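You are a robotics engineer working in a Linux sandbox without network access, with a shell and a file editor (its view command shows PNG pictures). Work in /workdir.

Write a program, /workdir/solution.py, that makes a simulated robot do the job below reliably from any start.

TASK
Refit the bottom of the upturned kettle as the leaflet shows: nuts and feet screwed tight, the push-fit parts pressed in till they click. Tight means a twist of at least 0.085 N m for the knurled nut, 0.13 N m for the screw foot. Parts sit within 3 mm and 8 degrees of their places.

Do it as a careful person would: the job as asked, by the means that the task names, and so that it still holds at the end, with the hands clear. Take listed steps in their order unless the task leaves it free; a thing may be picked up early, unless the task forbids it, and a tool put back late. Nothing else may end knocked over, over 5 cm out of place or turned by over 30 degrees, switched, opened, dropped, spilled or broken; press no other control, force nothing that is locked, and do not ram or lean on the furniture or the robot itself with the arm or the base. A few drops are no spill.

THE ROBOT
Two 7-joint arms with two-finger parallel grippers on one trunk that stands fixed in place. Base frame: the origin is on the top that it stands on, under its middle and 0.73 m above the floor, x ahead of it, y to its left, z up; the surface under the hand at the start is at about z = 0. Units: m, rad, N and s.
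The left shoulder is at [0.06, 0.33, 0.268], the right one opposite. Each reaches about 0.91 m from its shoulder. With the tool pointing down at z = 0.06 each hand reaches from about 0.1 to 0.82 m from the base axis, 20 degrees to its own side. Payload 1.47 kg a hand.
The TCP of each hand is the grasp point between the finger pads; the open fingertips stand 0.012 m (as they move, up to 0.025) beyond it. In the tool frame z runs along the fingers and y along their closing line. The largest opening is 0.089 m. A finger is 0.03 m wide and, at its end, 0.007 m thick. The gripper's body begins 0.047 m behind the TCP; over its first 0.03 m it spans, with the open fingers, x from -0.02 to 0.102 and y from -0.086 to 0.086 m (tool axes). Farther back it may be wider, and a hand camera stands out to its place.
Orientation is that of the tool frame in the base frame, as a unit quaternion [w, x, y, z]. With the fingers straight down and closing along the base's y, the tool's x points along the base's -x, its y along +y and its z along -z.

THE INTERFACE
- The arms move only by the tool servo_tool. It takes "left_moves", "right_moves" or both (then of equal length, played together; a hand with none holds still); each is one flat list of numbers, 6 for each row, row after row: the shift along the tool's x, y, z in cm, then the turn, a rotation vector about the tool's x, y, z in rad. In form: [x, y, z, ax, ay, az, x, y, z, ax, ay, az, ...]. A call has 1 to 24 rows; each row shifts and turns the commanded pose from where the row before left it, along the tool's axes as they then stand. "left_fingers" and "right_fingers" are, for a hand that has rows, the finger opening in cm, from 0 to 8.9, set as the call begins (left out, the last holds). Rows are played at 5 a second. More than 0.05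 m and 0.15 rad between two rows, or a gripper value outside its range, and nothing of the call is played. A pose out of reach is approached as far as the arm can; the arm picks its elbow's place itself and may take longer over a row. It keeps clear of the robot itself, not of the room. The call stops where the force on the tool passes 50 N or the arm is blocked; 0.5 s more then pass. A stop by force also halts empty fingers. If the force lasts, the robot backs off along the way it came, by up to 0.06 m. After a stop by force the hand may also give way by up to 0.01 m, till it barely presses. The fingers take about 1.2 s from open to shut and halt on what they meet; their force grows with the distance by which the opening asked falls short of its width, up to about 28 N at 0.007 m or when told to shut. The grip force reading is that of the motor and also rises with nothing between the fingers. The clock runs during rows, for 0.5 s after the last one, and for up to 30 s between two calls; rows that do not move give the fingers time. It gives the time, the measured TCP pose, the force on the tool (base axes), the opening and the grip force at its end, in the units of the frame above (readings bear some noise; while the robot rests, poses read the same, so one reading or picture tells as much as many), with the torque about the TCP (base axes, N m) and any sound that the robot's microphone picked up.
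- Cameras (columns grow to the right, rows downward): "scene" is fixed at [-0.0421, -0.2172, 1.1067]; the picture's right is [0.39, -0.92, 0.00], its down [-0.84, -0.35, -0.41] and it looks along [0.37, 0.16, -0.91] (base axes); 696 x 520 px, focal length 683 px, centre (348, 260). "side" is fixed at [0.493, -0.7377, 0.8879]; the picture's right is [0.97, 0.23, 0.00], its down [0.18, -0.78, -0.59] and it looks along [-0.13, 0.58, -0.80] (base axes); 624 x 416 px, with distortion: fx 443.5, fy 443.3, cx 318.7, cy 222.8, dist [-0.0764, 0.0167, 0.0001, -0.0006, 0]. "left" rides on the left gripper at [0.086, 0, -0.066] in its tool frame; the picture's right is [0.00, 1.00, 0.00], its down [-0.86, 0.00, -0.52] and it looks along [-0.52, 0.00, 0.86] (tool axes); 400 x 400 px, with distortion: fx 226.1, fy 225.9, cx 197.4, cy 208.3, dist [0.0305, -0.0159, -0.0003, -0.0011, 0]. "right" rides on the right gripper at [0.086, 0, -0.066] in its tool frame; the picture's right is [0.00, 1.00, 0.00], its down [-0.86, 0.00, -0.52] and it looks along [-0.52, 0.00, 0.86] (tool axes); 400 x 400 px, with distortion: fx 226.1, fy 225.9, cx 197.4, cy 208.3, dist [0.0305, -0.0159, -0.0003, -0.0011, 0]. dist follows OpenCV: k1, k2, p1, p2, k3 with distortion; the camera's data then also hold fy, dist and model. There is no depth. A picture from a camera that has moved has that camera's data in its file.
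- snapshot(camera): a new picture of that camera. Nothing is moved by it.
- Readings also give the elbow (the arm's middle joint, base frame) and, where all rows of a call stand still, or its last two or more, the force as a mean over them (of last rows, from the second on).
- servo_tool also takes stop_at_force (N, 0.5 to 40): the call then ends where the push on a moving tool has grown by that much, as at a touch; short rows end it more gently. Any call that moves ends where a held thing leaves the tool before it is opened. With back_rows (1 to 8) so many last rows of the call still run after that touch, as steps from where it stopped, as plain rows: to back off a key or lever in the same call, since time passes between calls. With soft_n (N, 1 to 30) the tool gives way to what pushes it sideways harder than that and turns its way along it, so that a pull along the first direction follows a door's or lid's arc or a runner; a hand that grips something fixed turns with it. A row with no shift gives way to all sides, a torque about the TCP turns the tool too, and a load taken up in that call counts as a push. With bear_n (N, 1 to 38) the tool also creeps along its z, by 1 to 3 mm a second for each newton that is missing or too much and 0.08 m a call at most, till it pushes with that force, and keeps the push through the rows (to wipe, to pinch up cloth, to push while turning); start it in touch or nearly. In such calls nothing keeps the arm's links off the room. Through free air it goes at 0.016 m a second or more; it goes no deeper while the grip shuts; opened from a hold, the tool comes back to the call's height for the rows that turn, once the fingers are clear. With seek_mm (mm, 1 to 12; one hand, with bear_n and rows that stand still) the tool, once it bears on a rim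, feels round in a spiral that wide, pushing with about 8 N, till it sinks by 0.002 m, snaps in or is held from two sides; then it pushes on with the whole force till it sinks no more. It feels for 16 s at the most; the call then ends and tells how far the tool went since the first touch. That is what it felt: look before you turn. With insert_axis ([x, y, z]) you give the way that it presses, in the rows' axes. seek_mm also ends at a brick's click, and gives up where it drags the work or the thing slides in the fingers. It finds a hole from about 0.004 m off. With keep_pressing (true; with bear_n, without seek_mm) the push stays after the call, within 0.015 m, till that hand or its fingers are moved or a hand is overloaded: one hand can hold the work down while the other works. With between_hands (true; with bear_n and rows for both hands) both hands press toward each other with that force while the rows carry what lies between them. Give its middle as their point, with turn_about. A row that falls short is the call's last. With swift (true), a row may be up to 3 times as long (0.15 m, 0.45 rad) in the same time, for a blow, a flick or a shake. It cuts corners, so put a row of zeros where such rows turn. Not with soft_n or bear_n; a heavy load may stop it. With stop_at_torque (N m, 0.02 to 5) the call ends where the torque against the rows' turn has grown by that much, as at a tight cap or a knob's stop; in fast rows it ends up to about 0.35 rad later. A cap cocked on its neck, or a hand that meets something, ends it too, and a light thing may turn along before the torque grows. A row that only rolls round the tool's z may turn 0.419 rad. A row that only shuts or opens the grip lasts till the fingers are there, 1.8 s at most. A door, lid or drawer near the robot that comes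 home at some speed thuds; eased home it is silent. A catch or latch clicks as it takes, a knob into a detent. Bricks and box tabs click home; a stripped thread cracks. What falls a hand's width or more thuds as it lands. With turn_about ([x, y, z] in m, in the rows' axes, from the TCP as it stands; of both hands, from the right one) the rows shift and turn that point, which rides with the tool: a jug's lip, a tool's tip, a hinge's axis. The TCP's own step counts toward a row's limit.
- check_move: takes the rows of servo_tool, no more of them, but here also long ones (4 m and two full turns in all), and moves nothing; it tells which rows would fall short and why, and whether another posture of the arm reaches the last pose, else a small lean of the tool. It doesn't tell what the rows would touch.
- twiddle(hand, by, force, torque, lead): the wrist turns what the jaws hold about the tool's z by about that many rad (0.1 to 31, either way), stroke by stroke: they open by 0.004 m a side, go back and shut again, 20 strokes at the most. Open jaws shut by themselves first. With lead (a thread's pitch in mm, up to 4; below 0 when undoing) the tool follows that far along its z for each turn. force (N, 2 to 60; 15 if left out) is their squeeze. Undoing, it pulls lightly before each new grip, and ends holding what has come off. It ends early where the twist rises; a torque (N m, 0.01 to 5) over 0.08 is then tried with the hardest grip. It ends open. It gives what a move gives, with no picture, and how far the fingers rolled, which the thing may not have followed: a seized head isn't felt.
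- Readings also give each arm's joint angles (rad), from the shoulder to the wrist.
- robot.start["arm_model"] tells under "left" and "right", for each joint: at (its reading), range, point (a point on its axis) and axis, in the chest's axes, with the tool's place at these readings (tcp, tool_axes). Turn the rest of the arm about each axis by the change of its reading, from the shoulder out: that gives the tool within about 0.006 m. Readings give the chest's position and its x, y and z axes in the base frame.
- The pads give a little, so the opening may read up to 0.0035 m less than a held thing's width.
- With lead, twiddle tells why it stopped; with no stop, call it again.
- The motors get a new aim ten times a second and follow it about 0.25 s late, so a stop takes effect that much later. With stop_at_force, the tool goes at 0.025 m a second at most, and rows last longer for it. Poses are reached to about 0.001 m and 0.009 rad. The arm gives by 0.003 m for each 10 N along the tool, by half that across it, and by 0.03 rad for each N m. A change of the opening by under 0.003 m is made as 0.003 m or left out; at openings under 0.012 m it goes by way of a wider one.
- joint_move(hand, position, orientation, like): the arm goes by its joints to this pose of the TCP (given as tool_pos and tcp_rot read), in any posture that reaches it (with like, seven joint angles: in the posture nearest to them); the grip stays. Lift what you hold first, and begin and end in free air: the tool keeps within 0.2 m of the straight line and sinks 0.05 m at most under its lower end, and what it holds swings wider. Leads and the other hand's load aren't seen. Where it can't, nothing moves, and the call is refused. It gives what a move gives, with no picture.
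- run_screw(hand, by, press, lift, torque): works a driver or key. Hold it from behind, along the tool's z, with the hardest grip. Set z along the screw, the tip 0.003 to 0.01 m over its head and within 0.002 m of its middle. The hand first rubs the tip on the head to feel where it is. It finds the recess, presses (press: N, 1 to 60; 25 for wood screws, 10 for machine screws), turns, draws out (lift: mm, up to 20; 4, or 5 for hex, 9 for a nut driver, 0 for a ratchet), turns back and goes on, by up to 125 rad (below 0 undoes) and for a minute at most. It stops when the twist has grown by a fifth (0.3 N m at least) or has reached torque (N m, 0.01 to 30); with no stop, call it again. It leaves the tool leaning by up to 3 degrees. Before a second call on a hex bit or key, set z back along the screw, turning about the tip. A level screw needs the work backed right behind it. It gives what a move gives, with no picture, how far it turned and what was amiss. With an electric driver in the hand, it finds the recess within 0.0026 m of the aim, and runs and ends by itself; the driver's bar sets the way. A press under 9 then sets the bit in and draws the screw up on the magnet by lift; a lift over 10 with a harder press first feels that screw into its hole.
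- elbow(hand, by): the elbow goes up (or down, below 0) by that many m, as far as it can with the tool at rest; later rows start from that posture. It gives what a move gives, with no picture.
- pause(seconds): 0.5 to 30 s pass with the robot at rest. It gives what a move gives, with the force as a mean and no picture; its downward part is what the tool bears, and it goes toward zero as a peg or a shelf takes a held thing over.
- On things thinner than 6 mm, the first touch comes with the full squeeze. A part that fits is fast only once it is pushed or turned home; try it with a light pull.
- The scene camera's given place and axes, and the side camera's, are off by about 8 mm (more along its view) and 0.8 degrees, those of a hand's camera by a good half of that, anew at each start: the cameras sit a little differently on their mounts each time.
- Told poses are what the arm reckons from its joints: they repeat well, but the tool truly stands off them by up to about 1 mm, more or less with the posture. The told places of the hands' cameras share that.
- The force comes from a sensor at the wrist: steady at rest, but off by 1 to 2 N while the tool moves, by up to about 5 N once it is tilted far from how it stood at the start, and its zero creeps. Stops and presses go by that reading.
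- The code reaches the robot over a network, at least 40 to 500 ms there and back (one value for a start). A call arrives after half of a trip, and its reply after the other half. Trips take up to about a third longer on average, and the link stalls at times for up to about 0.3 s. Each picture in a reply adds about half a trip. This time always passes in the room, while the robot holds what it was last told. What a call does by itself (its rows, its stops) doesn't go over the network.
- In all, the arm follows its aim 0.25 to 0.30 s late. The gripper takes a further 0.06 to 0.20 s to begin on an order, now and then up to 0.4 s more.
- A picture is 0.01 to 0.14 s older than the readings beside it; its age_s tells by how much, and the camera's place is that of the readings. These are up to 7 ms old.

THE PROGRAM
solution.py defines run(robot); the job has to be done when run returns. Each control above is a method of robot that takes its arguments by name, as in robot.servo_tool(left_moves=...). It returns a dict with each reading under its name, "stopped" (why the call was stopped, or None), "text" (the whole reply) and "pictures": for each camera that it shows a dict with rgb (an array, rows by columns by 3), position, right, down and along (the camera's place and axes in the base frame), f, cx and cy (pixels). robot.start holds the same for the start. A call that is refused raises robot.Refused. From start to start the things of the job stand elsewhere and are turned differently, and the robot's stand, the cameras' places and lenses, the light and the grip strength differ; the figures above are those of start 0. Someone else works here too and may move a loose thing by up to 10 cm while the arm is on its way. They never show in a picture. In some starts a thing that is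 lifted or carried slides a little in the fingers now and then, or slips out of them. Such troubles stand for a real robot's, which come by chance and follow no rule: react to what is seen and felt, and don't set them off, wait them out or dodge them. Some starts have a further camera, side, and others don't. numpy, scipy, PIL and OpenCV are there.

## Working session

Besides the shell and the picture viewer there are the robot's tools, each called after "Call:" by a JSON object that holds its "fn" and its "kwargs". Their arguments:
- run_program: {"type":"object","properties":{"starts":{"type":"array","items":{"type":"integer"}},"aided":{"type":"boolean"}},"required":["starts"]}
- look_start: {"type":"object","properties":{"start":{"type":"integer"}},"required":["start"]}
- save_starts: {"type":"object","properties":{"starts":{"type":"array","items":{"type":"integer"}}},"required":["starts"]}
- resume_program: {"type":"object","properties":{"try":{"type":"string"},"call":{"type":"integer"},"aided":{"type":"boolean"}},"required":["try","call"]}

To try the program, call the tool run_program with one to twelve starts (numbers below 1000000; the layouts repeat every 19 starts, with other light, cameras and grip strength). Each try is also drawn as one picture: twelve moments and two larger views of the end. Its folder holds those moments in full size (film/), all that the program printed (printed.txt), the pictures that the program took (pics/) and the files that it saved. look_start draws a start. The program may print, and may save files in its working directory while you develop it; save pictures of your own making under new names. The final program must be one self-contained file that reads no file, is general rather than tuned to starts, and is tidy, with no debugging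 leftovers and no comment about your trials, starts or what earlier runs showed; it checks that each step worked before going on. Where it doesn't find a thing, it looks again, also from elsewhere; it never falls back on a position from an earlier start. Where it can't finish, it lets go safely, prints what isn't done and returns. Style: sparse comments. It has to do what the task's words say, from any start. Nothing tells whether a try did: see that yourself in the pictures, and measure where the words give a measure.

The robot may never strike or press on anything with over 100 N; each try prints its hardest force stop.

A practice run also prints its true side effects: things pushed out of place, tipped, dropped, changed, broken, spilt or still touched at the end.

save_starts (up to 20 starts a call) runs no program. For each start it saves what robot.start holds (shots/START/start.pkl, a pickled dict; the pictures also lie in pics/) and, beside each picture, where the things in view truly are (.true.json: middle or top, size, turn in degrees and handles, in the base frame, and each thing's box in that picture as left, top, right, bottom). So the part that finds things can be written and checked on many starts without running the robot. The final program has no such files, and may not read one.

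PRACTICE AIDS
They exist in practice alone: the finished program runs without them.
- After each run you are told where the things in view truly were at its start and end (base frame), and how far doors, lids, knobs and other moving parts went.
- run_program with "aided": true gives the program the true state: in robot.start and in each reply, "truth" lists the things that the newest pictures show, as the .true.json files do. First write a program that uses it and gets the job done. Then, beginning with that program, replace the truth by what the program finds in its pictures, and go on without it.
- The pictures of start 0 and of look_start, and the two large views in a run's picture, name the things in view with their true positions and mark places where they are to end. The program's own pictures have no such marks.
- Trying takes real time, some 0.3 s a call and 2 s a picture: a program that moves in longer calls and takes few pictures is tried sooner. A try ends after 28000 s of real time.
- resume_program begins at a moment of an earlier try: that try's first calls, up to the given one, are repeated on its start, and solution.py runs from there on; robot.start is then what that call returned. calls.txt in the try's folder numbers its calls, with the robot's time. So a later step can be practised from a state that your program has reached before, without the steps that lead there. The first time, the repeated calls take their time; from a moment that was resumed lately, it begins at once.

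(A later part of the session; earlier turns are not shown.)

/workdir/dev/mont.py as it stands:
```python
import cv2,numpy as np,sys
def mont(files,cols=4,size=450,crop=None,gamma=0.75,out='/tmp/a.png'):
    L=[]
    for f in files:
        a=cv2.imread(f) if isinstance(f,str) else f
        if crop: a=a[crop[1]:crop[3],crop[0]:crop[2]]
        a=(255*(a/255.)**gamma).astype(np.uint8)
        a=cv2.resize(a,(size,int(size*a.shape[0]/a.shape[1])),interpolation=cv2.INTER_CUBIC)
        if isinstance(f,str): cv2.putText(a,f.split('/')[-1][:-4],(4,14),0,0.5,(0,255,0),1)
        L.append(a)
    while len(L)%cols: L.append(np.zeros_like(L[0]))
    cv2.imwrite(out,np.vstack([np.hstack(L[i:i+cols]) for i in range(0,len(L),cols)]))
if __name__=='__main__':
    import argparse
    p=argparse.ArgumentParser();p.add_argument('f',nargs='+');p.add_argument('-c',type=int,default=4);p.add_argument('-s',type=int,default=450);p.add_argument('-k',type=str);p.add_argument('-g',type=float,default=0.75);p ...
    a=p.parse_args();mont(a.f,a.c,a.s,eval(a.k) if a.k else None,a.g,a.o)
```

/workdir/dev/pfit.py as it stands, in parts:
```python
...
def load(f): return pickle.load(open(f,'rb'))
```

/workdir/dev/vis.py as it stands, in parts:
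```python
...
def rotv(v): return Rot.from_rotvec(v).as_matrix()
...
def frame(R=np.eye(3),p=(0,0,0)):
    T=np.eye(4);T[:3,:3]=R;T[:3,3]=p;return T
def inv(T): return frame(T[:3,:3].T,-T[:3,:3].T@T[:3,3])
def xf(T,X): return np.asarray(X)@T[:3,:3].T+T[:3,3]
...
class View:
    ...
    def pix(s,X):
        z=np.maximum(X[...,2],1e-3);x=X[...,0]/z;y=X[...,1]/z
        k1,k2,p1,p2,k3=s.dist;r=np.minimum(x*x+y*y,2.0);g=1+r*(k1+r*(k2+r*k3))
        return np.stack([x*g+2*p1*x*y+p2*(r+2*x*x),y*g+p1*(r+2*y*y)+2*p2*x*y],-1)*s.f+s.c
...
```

View /tmp/a.png

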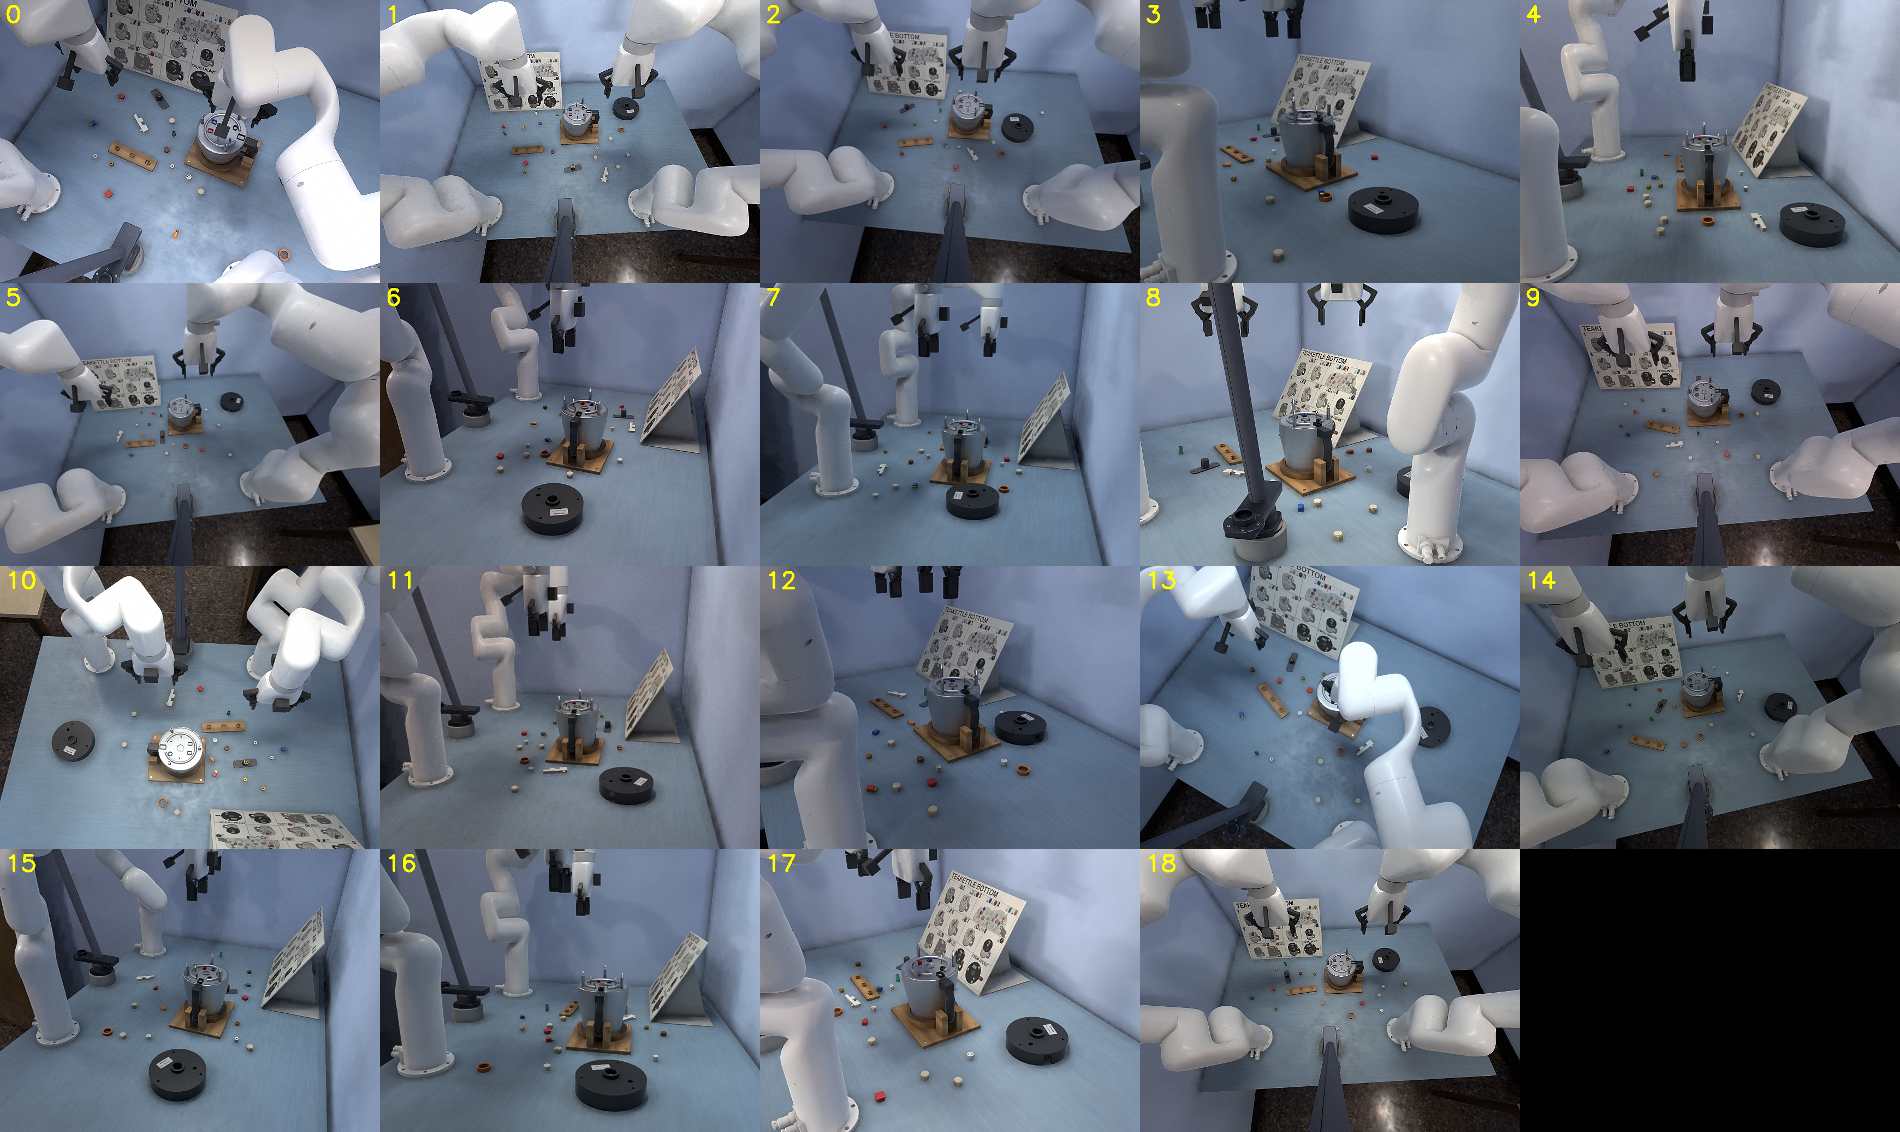

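```bash
cd /workdir; cat > dev/ov.py <<'E'
import pickle,cv2,numpy as np,sys
from vis import *
from mont import mont
def balls(am,sg):
    P=np.array(am['point'])+[0,0,0.268];A=np.array(am['axis'],float)
    S,P3,E,W,F=P[1],P[2],P[3],P[4],P[6]
    up=(P3-S)/np.linalg.norm(P3-S)
    o2,o4,o6=sg*A[1],sg*A[3],sg*A[5]
    fore=A[4]*np.sign(A[4]@(W-E));K=W-fore*0.3425
    z=np.array(am['tool_axes'][2]);B=[]
    def cap(a,b,r,n): B.extend([(a+(b-a)*t,r) for t in np.linspace(0,1,n)])
    cap(S-[0,0,.22],S,.058,4)
    cap(S,S-o2*.06,.064,2)
    cap(S-o2*.06,S-o2*.06+up*.13,.058,3)
    cap(S+up*.17,P3-up*.04,.055,3)
    cap(E,E+o4*.06,.056,2)
    cap(E+o4*.06,K+o4*.05+fore*.06,.052,3)
    cap(K+fore*.12,K+fore*.2,.048,3)
    cap(K+fore*.25+o6*.05,W+o6*.06,.042,3)
    W7=F-z*.097
    cap(W,W7,.045,2)
    cap(W7-z*.025,F,.046,4)
    return B
L=[]
for i,cam in eval(sys.argv[1]):
    s=pickle.load(open(f'../shots/{i}/start.pkl','rb'));p=s['pictures'][cam];v=View(p)
    a=cv2.resize(p['rgb'][:,:,::-1],None,fx=1.3,fy=1.3)
    for h,sg in(('left',1),('right',-1)):
        for c,r in balls(s['arm_model'][h],sg):
            X=xf(inv(v.T),c)
            if X[2]<0.1: continue
            d=X/np.linalg.norm(X);u=np.cross(d,[0,1,0]);u/=np.linalg.norm(u);w=np.cross(d,u);t=np.linspace(0,6.3,30)[:,None]
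            cv2.polylines(a,[(v.pix(X+r*(u*np.cos(t)+w*np.sin(t)))*1.3).astype(np.int32)],True,(0,0,255),1)
    L.append(cv2.resize(a,(900,670)))
mont(L,2,900,gamma=0.9)
E
cd dev; python3 ov.py "[(1,'scene'),(10,'scene'),(11,'scene'),(0,'side')]"
```

```text
(no output)
```

View /tmp/a.png

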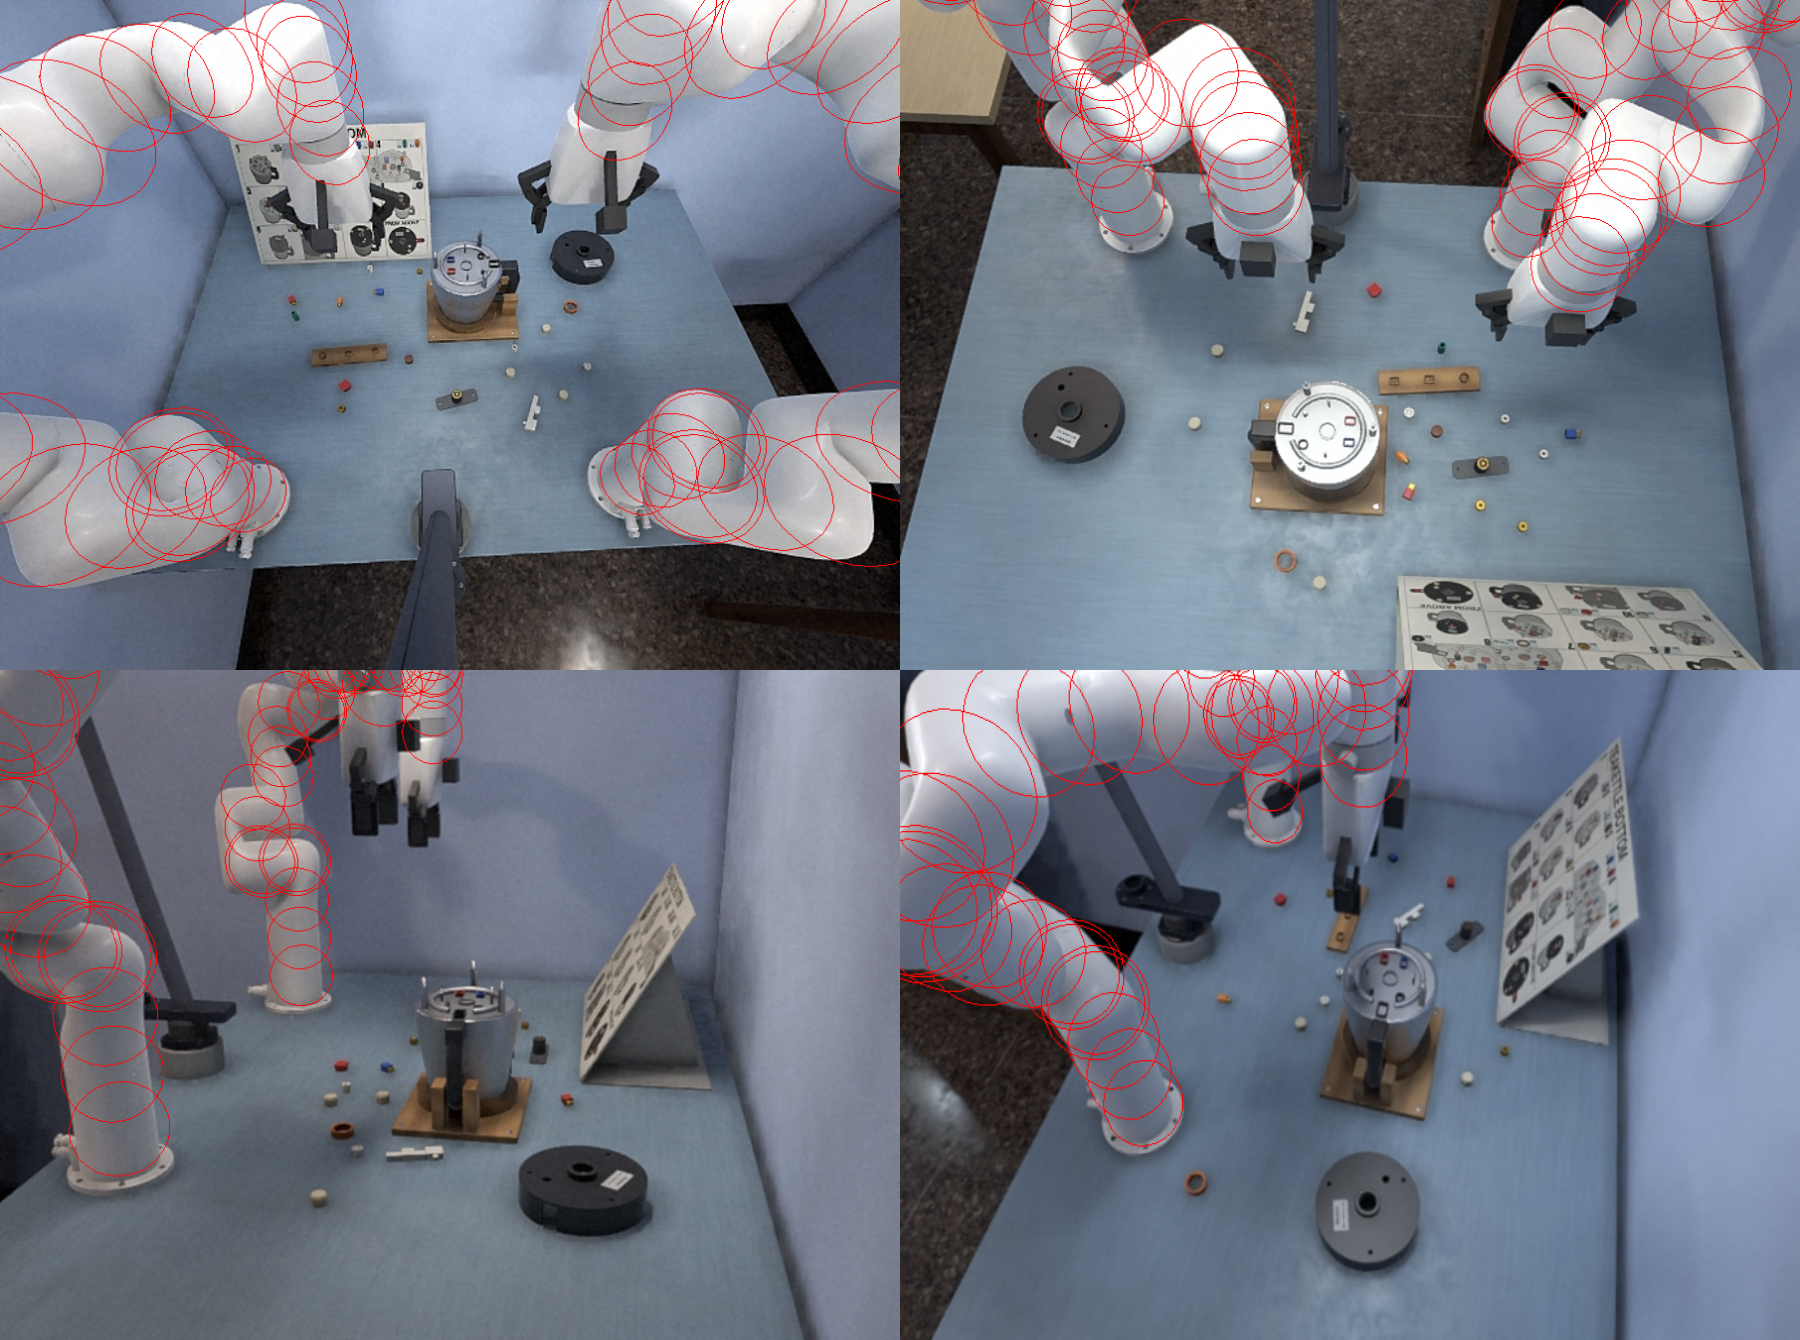

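```bash
mkdir -p /workdir/dev/src; cd /workdir/dev; cat > carve.py <<'E'
import pickle,cv2,numpy as np,sys,glob
from vis import *
def chain(am,q):
    T=np.eye(4);out=[]
    for p,a,d in zip(np.array(am['point'])+[0,0,0.268],np.array(am['axis']),np.array(q)-am['at']):
        R=rotv(a/np.linalg.norm(a)*d);T=T@frame(R,p-R@p);out.append(T)
    return out
s0=pickle.load(open('../shots/0/start.pkl','rb'))
E=[]
for f in sorted(glob.glob('../runs/006_start0/*.pkl')):
    st=pickle.load(open(f,'rb'))['state']
    for h in('left','right'):
        am=s0['arm_model'][h];T=chain(am,st[h+'_joint angles'])[-1]
        E.append((xf(T,np.array(am['tcp'])+[0,0,.268])-st[h+'_tool_pos'])*1000)
print(np.abs(E).max(0),np.std(E,0))
# carve right arm in zero posture
am0=s0['arm_model']['right'];Z=chain(am0,np.zeros(7))
print('zero posture points');
for i in range(7): print(i,(xf(Z[i],np.array(am0['point'][i])+[0,0,.268])-[.06,-.33,0]).round(4),(Z[i][:3,:3]@am0['axis'][i]).round(3))
print((xf(Z[6],np.array(am0['tcp'])+[0,0,.268])-[.06,-.33,0]).round(4),(Z[6][:3,:3]@np.array(am0['tool_axes']).T).round(3))
am0=s0['arm_model']['left'];Z=chain(am0,np.zeros(7))
for i in range(7): print(i,(xf(Z[i],np.array(am0['point'][i])+[0,0,.268])-[.06,.33,0]).round(4),(Z[i][:3,:3]@am0['axis'][i]).round(3))
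print((xf(Z[6],np.array(am0['tcp'])+[0,0,.268])-[.06,.33,0]).round(4),(Z[6][:3,:3]@np.array(am0['tool_axes']).T).round(3))
for i in (1,8,15,1008):
    s=pickle.load(open(f'../shots/{i}/start.pkl','rb'));am=s['arm_model']['right'];Z=chain(am,np.zeros(7));print(i,s['chest position'],am['point'][0],(xf(Z[6],np.array(am['tcp'])+[0,0,.268])-[.06,-.33,0]).round(4))
E
python3 carve.py
```

```text
[0.87319218 0.89020223 0.63105335] [0.36287838 0.26212929 0.33060629]
zero posture points
0 [0.    0.    0.268] [0. 0. 1.]
1 [0.    0.    0.268] [0. 1. 0.]
2 [0.     0.     0.5611] [0. 0. 1.]
3 [0.0525 0.     0.561 ] [-0.  1.  0.]
4 [-2.500e-02 -1.000e-04  9.035e-01] [ 0. -0.  1.]
5 [-2.500e-02 -1.000e-04  9.035e-01] [-0.  1.  0.]
6 [-0.101   0.      1.0005] [ 0. -0.  1.]
[-1.0090e-01  1.0000e-04  1.1503e+00] [[-1. -0.  0.]
 [ 0. -1. -0.]
 [ 0. -0.  1.]]
0 [0.    0.    0.268] [ 0.  0. -1.]
1 [-0.    -0.     0.268] [0. 1. 0.]
2 [ 0.    -0.     0.561] [-0.  0. -1.]
3 [0.0525 0.     0.5611] [0. 1. 0.]
4 [-2.500e-02  1.000e-04  9.036e-01] [-0. -0. -1.]
5 [-2.500e-02  1.000e-04  9.036e-01] [ 0.  1. -0.]
6 [-0.101  -0.      1.0006] [ 0. -0. -1.]
[-1.0110e-01 -1.0000e-04  1.1504e+00] [[-1. -0. -0.]
 [ 0. -1.  0.]
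 [-0.  0.  1.]]
1 [0.0, -0.0001, 0.268] [0.06, -0.33, 0.0] [-0.101   0.      1.1504]
8 [0.0001, 0.0001, 0.2679] [0.06, -0.33, 0.0] [-0.101  -0.      1.1503]
15 [0.0, 0.0001, 0.2682] [0.06, -0.33, 0.0] [-1.0110e-01 -1.0000e-04  1.1503e+00]
1008 [0.0, -0.0001, 0.2679] [0.06, -0.33, 0.0] [-0.101  -0.      1.1504]
```

```bash
cd /workdir/dev; cat > carve.py <<'E'
import pickle,cv2,numpy as np,sys,glob
from vis import *
def chain(am,q):
    T=np.eye(4);out=[]
    for p,a,d in zip(np.array(am['point'])+[0,0,0.268],np.array(am['axis']),np.array(q)-am['at']):
        R=rotv(a/np.linalg.norm(a)*d);T=T@frame(R,p-R@p);out.append(T)
    return out
S=[pickle.load(open(f,'rb')) for f in glob.glob('../shots/*/start.pkl')]
r=0.006
boxes={0:(.14,.36),1:(.18,.5),2:(.38,.66),3:(.48,.8),4:(.68,1.0),5:(.84,1.02)}
out=[]
for k,(z0,z1) in boxes.items():
    g=np.stack(np.meshgrid(np.arange(-.18,.18,r),np.arange(-.18,.18,r),np.arange(z0,z0+.36,r),indexing='ij'),-1)
    bg=np.zeros(g.shape[:3]);n=bg+1e-3
    for s in S:
        for cam in('scene','side'):
            if cam not in s['pictures']: continue
            p=s['pictures'][cam];v=View(p);im=cv2.GaussianBlur(p['rgb'].astype(np.float32),(0,0),1.5)
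            b=((im[...,2]+8)/(im[...,0]+8)>1.2)|(im.max(2)<35)
            for h,sg in(('left',1),('right',-1)):
                am=s['arm_model'][h];T=inv(chain(am,np.zeros(7))[k])
                X=xf(inv(v.T)@T,g*[1,sg,1]+[.06,sg*.33,0]);uv=v.pix(X).round().astype(int)
                ok=(X[...,2]>.1)&(uv[...,0]>=0)&(uv[...,1]>=0)&(uv[...,0]<b.shape[1])&(uv[...,1]<b.shape[0])&(np.abs(X[...,:2]).max(-1)<X[...,2]*.9)
                n+=ok;bg[ok]+=b[uv[ok][:,1],uv[ok][:,0]]
    f=(bg/n);f[n<4]=1
    ims=[]
    for ax in(1,0):
        a=f.min(ax).T[::-1];a=cv2.resize((255*np.clip(1-a*3,0,1)).astype(np.uint8),(360,360),interpolation=cv2.INTER_LINEAR);a=cv2.cvtColor(a,cv2.COLOR_GRAY2BGR)
        for t in range(-150,151,50): a[::3,180+t]=(0,0,255); cv2.putText(a,str(t),(170+t,10),0,.35,(0,160,255))
        for z in np.arange(np.ceil(z0/.05)*.05,z0+.36,.05): y=359-int((z-z0)*1000); a[y,::3]=(0,0,255); cv2.putText(a,f'{z*1000:.0f}',(0,y),0,.4,(0,160,255))
        cv2.putText(a,f'{k}'+' xz yz'.split()[1-ax],(290,350),0,.7,(0,255,0));ims.append(a)
    out.append(np.vstack(ims))
cv2.imwrite('/tmp/a.png',np.hstack(out))
E
python3 carve.py
```

```text
(no output)
```

View /tmp/a.png

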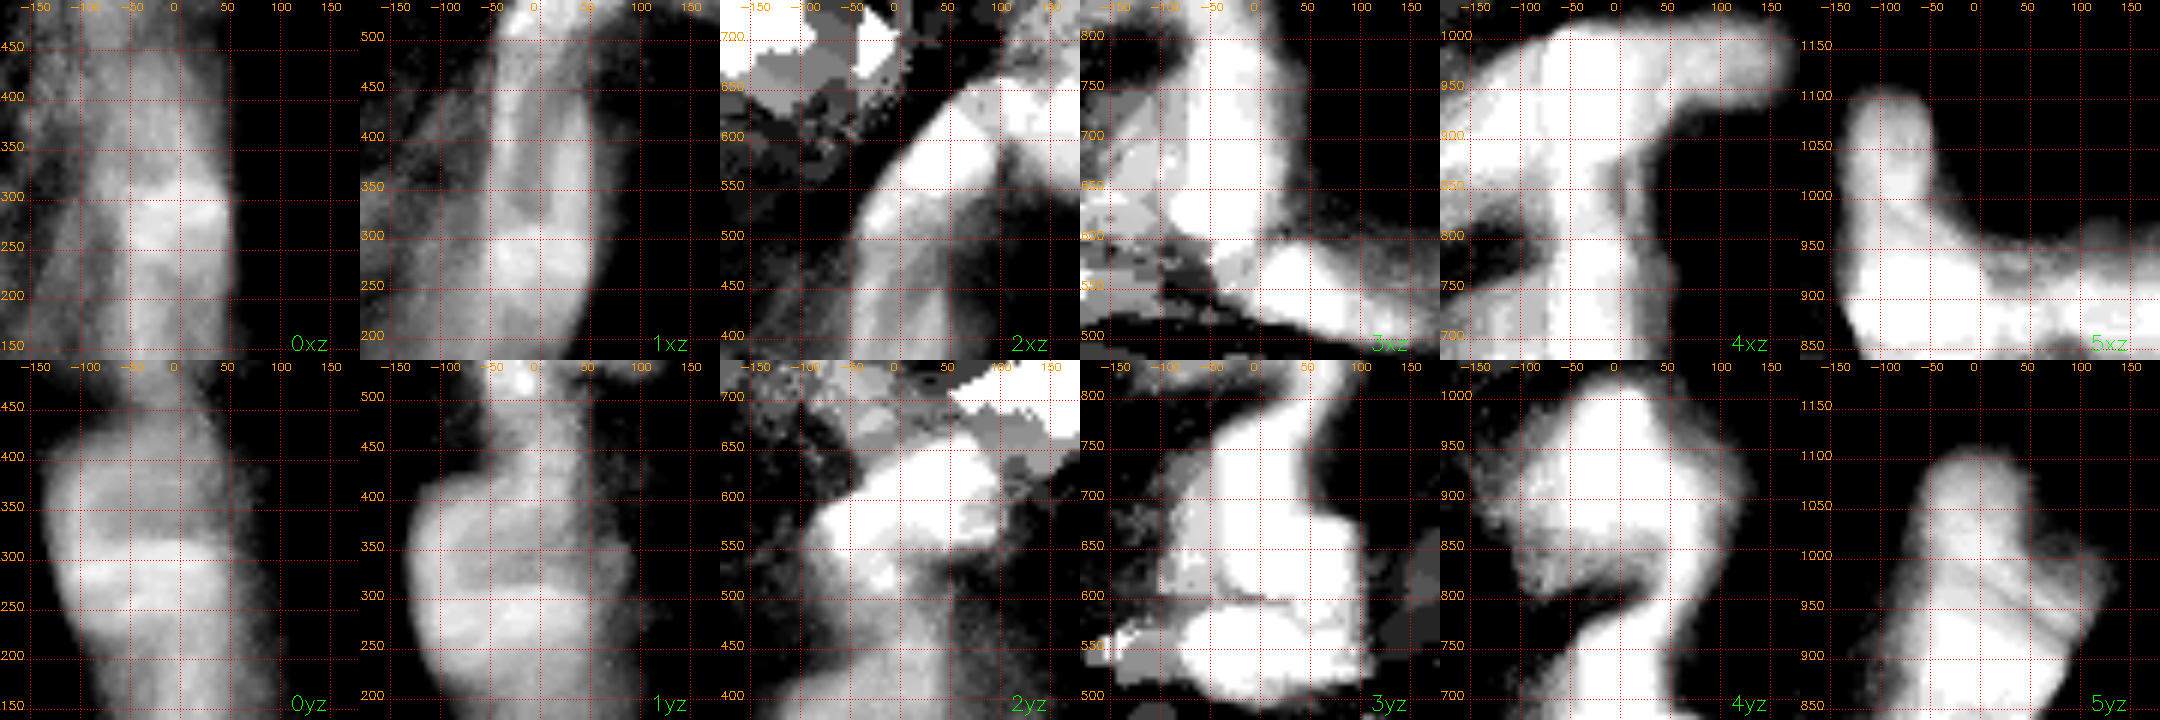

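```bash
cd /workdir/dev/src; cat > a_geo.py <<'E'
"""Refits the bottom of the upturned kettle in the order of the leaflet.

Poses are 4x4 matrices in metres; shapes are written in millimetres.
"""
import itertools

import cv2
import numpy as np
from scipy import ndimage
from scipy.spatial.transform import Rotation

MM = 0.001
DEG = np.pi / 180
UP = np.array([0.0, 0.0, 1.0])


class Trouble(Exception):
    pass


# ---------------------------------------------------------------- geometry

def frame(place=(0, 0, 0), turn=(0, 0, 0)):
    T = np.eye(4)
    T[:3, :3] = cv2.Rodrigues(np.array(turn, float))[0]
    T[:3, 3] = place
    return T


def at(x=0.0, y=0.0, z=0.0, yaw=0.0):
    return frame((x, y, z), (0, 0, yaw))


def spin(x=0.0, y=0.0, z=0.0):
    return frame(turn=(x, y, z))


def inv(T):
    out = np.eye(4)
    out[:3, :3] = T[:3, :3].T
    out[:3, 3] = -T[:3, :3].T @ T[:3, 3]
    return out


def carry(T, points):
    return np.asarray(points) @ np.swapaxes(T[..., :3, :3], -1, -2) + (T[..., None, :3, 3] if T.ndim > 2 else T[:3, 3])


def moved(T, by):
    out = T.copy()
    out[..., :3, 3] += by
    return out


def turn_of(T):
    return Rotation.from_matrix(T[:3, :3]).as_rotvec()


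def heading(T, axis=0):
    return np.arctan2(T[1, axis], T[0, axis])


def wrap(angle, period=2 * np.pi):
    return (angle + period / 2) % period - period / 2


def size(v):
    return np.linalg.norm(v, axis=-1)


def apart(A, B):
    return size(A[:3, 3] - B[:3, 3])


DOWN = spin(y=np.pi)


def disc(d, z0, z1, x=0, y=0, cut=0):
    return x, y, d / 2, d / 2, d / 2, z0, z1, cut


def slab(a, b, z0, z1, x=0, y=0, r=0.3, cut=0):
    return x, y, a / 2, b / 2, r, z0, z1, cut


def shape(*prisms):
    """A body made of upright prisms with rounded corners; a cut takes away from those before it."""
    out = np.array(prisms, float)
    out[:, :7] *= MM
    return out


def depth(body, points):
    """Signed distance of points from a shape."""
    px, py, pz = points[..., 0], points[..., 1], points[..., 2]
    out = np.full(px.shape, 9.0)
    for x, y, hx, hy, r, z0, z1, cut in body:
        if hx == hy == r:
            side = np.hypot(px - x, py - y) - r
        else:
            a, b = np.abs(px - x) - hx + r, np.abs(py - y) - hy + r
            side = np.hypot(np.maximum(a, 0), np.maximum(b, 0)) + np.minimum(np.maximum(a, b), 0) - r
        end = np.maximum(z0 - pz, pz - z1)
        d = np.hypot(np.maximum(side, 0), np.maximum(end, 0)) + np.minimum(np.maximum(side, end), 0)
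        out = np.maximum(out, -d) if cut else np.minimum(out, d)
    return out


def bounds(body):
    return (np.r_[(body[:, :2] - body[:, 2:4]).min(0), body[:, 5].min()],
            np.r_[(body[:, :2] + body[:, 2:4]).max(0), body[:, 6].max()])


def clearance(solids, centres, radii, far=0.06):
    """Least gap between balls (poses x balls x 3) and solids [(pose, shape)], for each pose."""
    out = np.full(centres.shape[:2], far)
    radii = np.broadcast_to(radii, out.shape)
    for pose, body in solids:
        local = carry(inv(pose), centres)
        low, high = bounds(body)
        near = np.maximum(low - local, local - high).max(-1) - radii < far
        if near.any():
            out[near] = np.minimum(out[near], depth(body[body[:, 7] == 0], local[near]) - radii[near])
    return out.min(1)
E
cat > b_arm.py <<'E'


# ---------------------------------------------------------------- the robot's body

CAMERA = np.array([0.086, 0.0, -0.066])
PAD = 15.5 * MM

# Balls round the links with the arm straight up: link, ahead, outward, up, radius.
LINKS = np.array([
    (0, 0, 0, 20, 64), (0, 0, 0, 95, 56), (0, 0, 0, 165, 56), (1, 0, 0, 225, 56), (1, 0, 0, 272, 58),
    (2, 0, -80, 275, 58), (2, 0, -80, 365, 58), (2, 0, -20, 385, 55), (2, 0, 0, 450, 50),
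    (3, 10, -10, 505, 52), (3, 52, -30, 561, 56),
    (4, 52, 55, 561, 54), (4, 5, 55, 605, 54), (4, -30, 55, 635, 54),
    (4, -25, 0, 650, 50), (4, -25, 0, 705, 48), (4, -25, 0, 755, 48),
    (5, -25, 45, 805, 40), (5, -25, 72, 855, 40), (5, -25, 72, 905, 46),
    (6, -25, 0, 903, 50), (6, -65, 0, 903, 50), (6, -101, 0, 880, 50), (6, -101, 0, 935, 48), (6, -101, 0, 985, 44)])


def fingertip(opening):
    """How far the fingertips stand beyond the TCP."""
    swing = 0.035465 - (0.0889 - opening) / 2
    return np.sqrt(0.055 ** 2 - swing ** 2) - 0.03004


def finger_balls(opening, fine=True):
    tip, gap = fingertip(opening) / MM, opening / 2 / MM
    if fine:
        rows = [(x, gap + y, tip - z, 1) for x in np.linspace(-14.5, 14.5, 7)
                for y, z in ((1, 1), (6, 1), (1, 6), (6, 6), (1, 12), (13, 12), (1, 19), (13, 19), (13, 27), (13, 36))]
    else:
        rows = [(x, gap + y, tip - z, r) for x in (-9, 9) for y, z, r in ((4, 6, 9), (7, 20, 11), (7, 36, 11))]
    return np.array([(x, s * y, z, r) for s in (-1, 1) for x, y, z, r in rows]) * MM


def palm_balls(opening):
    gap = opening / 2 / MM
    rows = [(0, s * y, z, r) for s in (-1, 1) for y, z, r in ((gap + 12, -28, 19), (gap * 0.7 + 33, -46, 22), (gap * 0.8 + 30, -66, 22))]
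    rows += [(x, y, z, 17) for x in (-17, 17) for y in (-34, 0, 34) for z in (-63, -95, -130)]
    rows += [(93, 0, -80, 20), (70, 0, -99, 12), (48, 0, -114, 12), (0, 0, -150, 45)]
    rows += [(-46, y, z, 15) for y in (-10, 10) for z in (-93, -108)]
    return np.array(rows) * MM


class Arm:
    def __init__(self, name, start):
        model = start["arm_model"][name]
        self.name = name
        self.side = 1 if name == "left" else -1
        chest = np.array(start["chest position"])
        self.zero = np.array(model["at"])
        self.low, self.high = np.array(model["range"]).T
        self.pivots = np.array(model["point"]) + chest
        self.axes = np.array(model["axis"]) / size(np.array(model["axis"]))[:, None]
        self.rest = at(*(np.array(model["tcp"]) + chest))
        self.rest[:3, :3] = Rotation.from_matrix(np.array(model["tool_axes"]).T).as_matrix()
        self.skews = np.array([np.cross(np.eye(3), axis) for axis in self.axes])
        self.base = self.pivots[0] * (1, 1, 0)
        upright = self.chain(np.zeros((1, 7)))[0]
        self.balls = np.array([carry(inv(upright[link]), self.base + np.array([x, self.side * y, z]) * MM)
                               for link, x, y, z, _ in LINKS])
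        self.radii = LINKS[:, 4] * MM
        self.lens = np.eye(4)
        self.load = np.zeros((0, 4))
        self.q = self.pose = self.aim = self.opening = None

    def chain(self, Q):
        angle = (Q - self.zero)[..., None, None]
        steps = np.tile(np.eye(4), (len(Q), 7, 1, 1))
        R = np.eye(3) + np.sin(angle) * self.skews + (1 - np.cos(angle)) * (self.skews @ self.skews)
        steps[..., :3, :3] = R
        steps[..., :3, 3] = self.pivots - (R @ self.pivots[..., None])[..., 0]
        out = np.tile(np.eye(4), (len(Q), 8, 1, 1))
        for i in range(7):
            out[:, i + 1] = out[:, i] @ steps[:, i]
        return out

    def tool(self, Q):
        return self.chain(Q)[:, 7] @ self.rest

    def link_centres(self, chain):
        T = chain[:, LINKS[:, 0]]
        return (T[..., :3, :3] @ self.balls[..., None])[..., 0] + T[..., :3, 3]

    def solve(self, goals, seeds, rounds=14):
        """Joint angles for tool poses, keeping each seed's upper-arm twist; also which of them are good."""
        Q = np.array(seeds, float)
        free = [0, 1, 3, 4, 5]
        for _ in range(rounds):
            chain = self.chain(Q)
            T = chain[:, 7] @ self.rest
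            z = T[:, :3, 2]
            error = np.c_[goals[:, :3, 3] - T[:, :3, 3], 0.3 * (goals[:, :3, 2] - z)]
            joints = chain[:, free]
            axes = (joints[..., :3, :3] @ self.axes[free, :, None])[..., 0]
            pivots = (joints[..., :3, :3] @ self.pivots[free, :, None])[..., 0] + joints[..., :3, 3]
            J = np.concatenate([np.cross(axes, T[:, None, :3, 3] - pivots), 0.3 * np.cross(axes, z[:, None])], -1)
            step = np.linalg.solve(J @ J.transpose(0, 2, 1) + 2e-5 * np.eye(5), J @ error[..., None])[..., 0]
            Q[:, free] += step * np.minimum(1, 0.6 / (np.abs(step).max(1, keepdims=True) + 1e-9))
            Q[:, [0, 4]] = wrap(Q[:, [0, 4]])
            Q[:, :6] = np.clip(Q[:, :6], self.low[:6], self.high[:6])
        T = self.tool(Q)
        roll = np.arctan2((goals[:, :3, 0] * T[:, :3, 1]).sum(1), (goals[:, :3, 0] * T[:, :3, 0]).sum(1))
        Q[:, 6] = wrap(Q[:, 6] - self.side * roll)
        exact = (size(goals[:, :3, 3] - T[:, :3, 3]) < 0.5 * MM) & (size(goals[:, :3, 2] - T[:, :3, 2]) < 0.003)
        return Q, exact & (self.slack(Q) > 0.04)

    def slack(self, Q):
        return np.minimum(Q - self.low, self.high - Q).min(-1)

    def seeds(self, goal):
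        reach = goal[:3, 3] - 0.2 * goal[:3, 2] - self.base
        bearing = -self.side * np.arctan2(reach[1], reach[0])
        wrists = [(0, 1.0)] if goal[2, 2] < -0.95 else [(0, 1.0), (0, -0.7), (1.3, 0.9), (-1.3, 0.9)]
        return [(bearing - twist, -0.2, twist, 2.2, roll, bend, 0)
                for twist in (0, 0.35, 0.7, 1.1, -0.4, -0.9) for roll, bend in wrists]
E
cat > ../t6.py <<'E'
exec(open('src/a_geo.py').read());exec(open('src/b_arm.py').read())
import pickle,time
s=pickle.load(open('../shots/0/start.pkl','rb'))
A=Arm('left',s);B=Arm('right',s)
for q in ([0.737,-0.497,-0.091,2.915,-0.077,0.731,-0.899],[0.815,-0.499,-0.188,2.913,-0.154,0.738,-0.841],s['left_joint angles']):
    c=A.link_centres(A.chain(np.array([q])))[0];print((c[:,1]+A.radii).max(),(c[:,1]+A.radii).argmax())
rng=np.random.default_rng(0)
for arm in(A,B):
    G=[];S=[]
    for i in range(60):
        T=at(rng.uniform(.15,.6),rng.uniform(-.3,.3),.03,rng.uniform(-3,3))@spin(y=rng.choice([0,.9]))@DOWN
        for sd in arm.seeds(T): G.append(T);S.append(sd)
    G=np.array(G);t=time.time();Q,ok=arm.solve(G,S);print(len(G),ok.mean(),time.time()-t,np.abs(arm.tool(Q)-G)[ok].max(),np.abs(arm.tool(Q)-G)[ok].max(axis=(1,2)).mean())
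import glob
for i in list(range(19)):
    s=pickle.load(open(f'../shots/{i}/start.pkl','rb'));A=Arm('left',s);c=A.link_centres(A.chain(np.array([s['left_joint angles']])))[0];print(i,(c[:,1]+A.radii).max().round(3),end='; ')
E
cd ..; python3 t6.py
```

```text
0.4940150528892399 11
0.5034268145670672 11
0.4893263868453183 11
1026 0.6637426900584795 0.04121708869934082 0.00017719462499599103 0.0001016201025785084
864 0.7488425925925926 0.032012939453125 0.0006897767400159127 0.00013351810143984852
0 0.489; 1 0.482; 2 0.55; 3 0.539; 4 0.47; 5 0.591; 6 0.515; 7 0.407; 8 0.546; 9 0.51; 10 0.553; 11 0.544; 12 0.481; 13 0.508; 14 0.534; 15 0.438; 16 0.481; 17 0.495; 18 0.528; 
```

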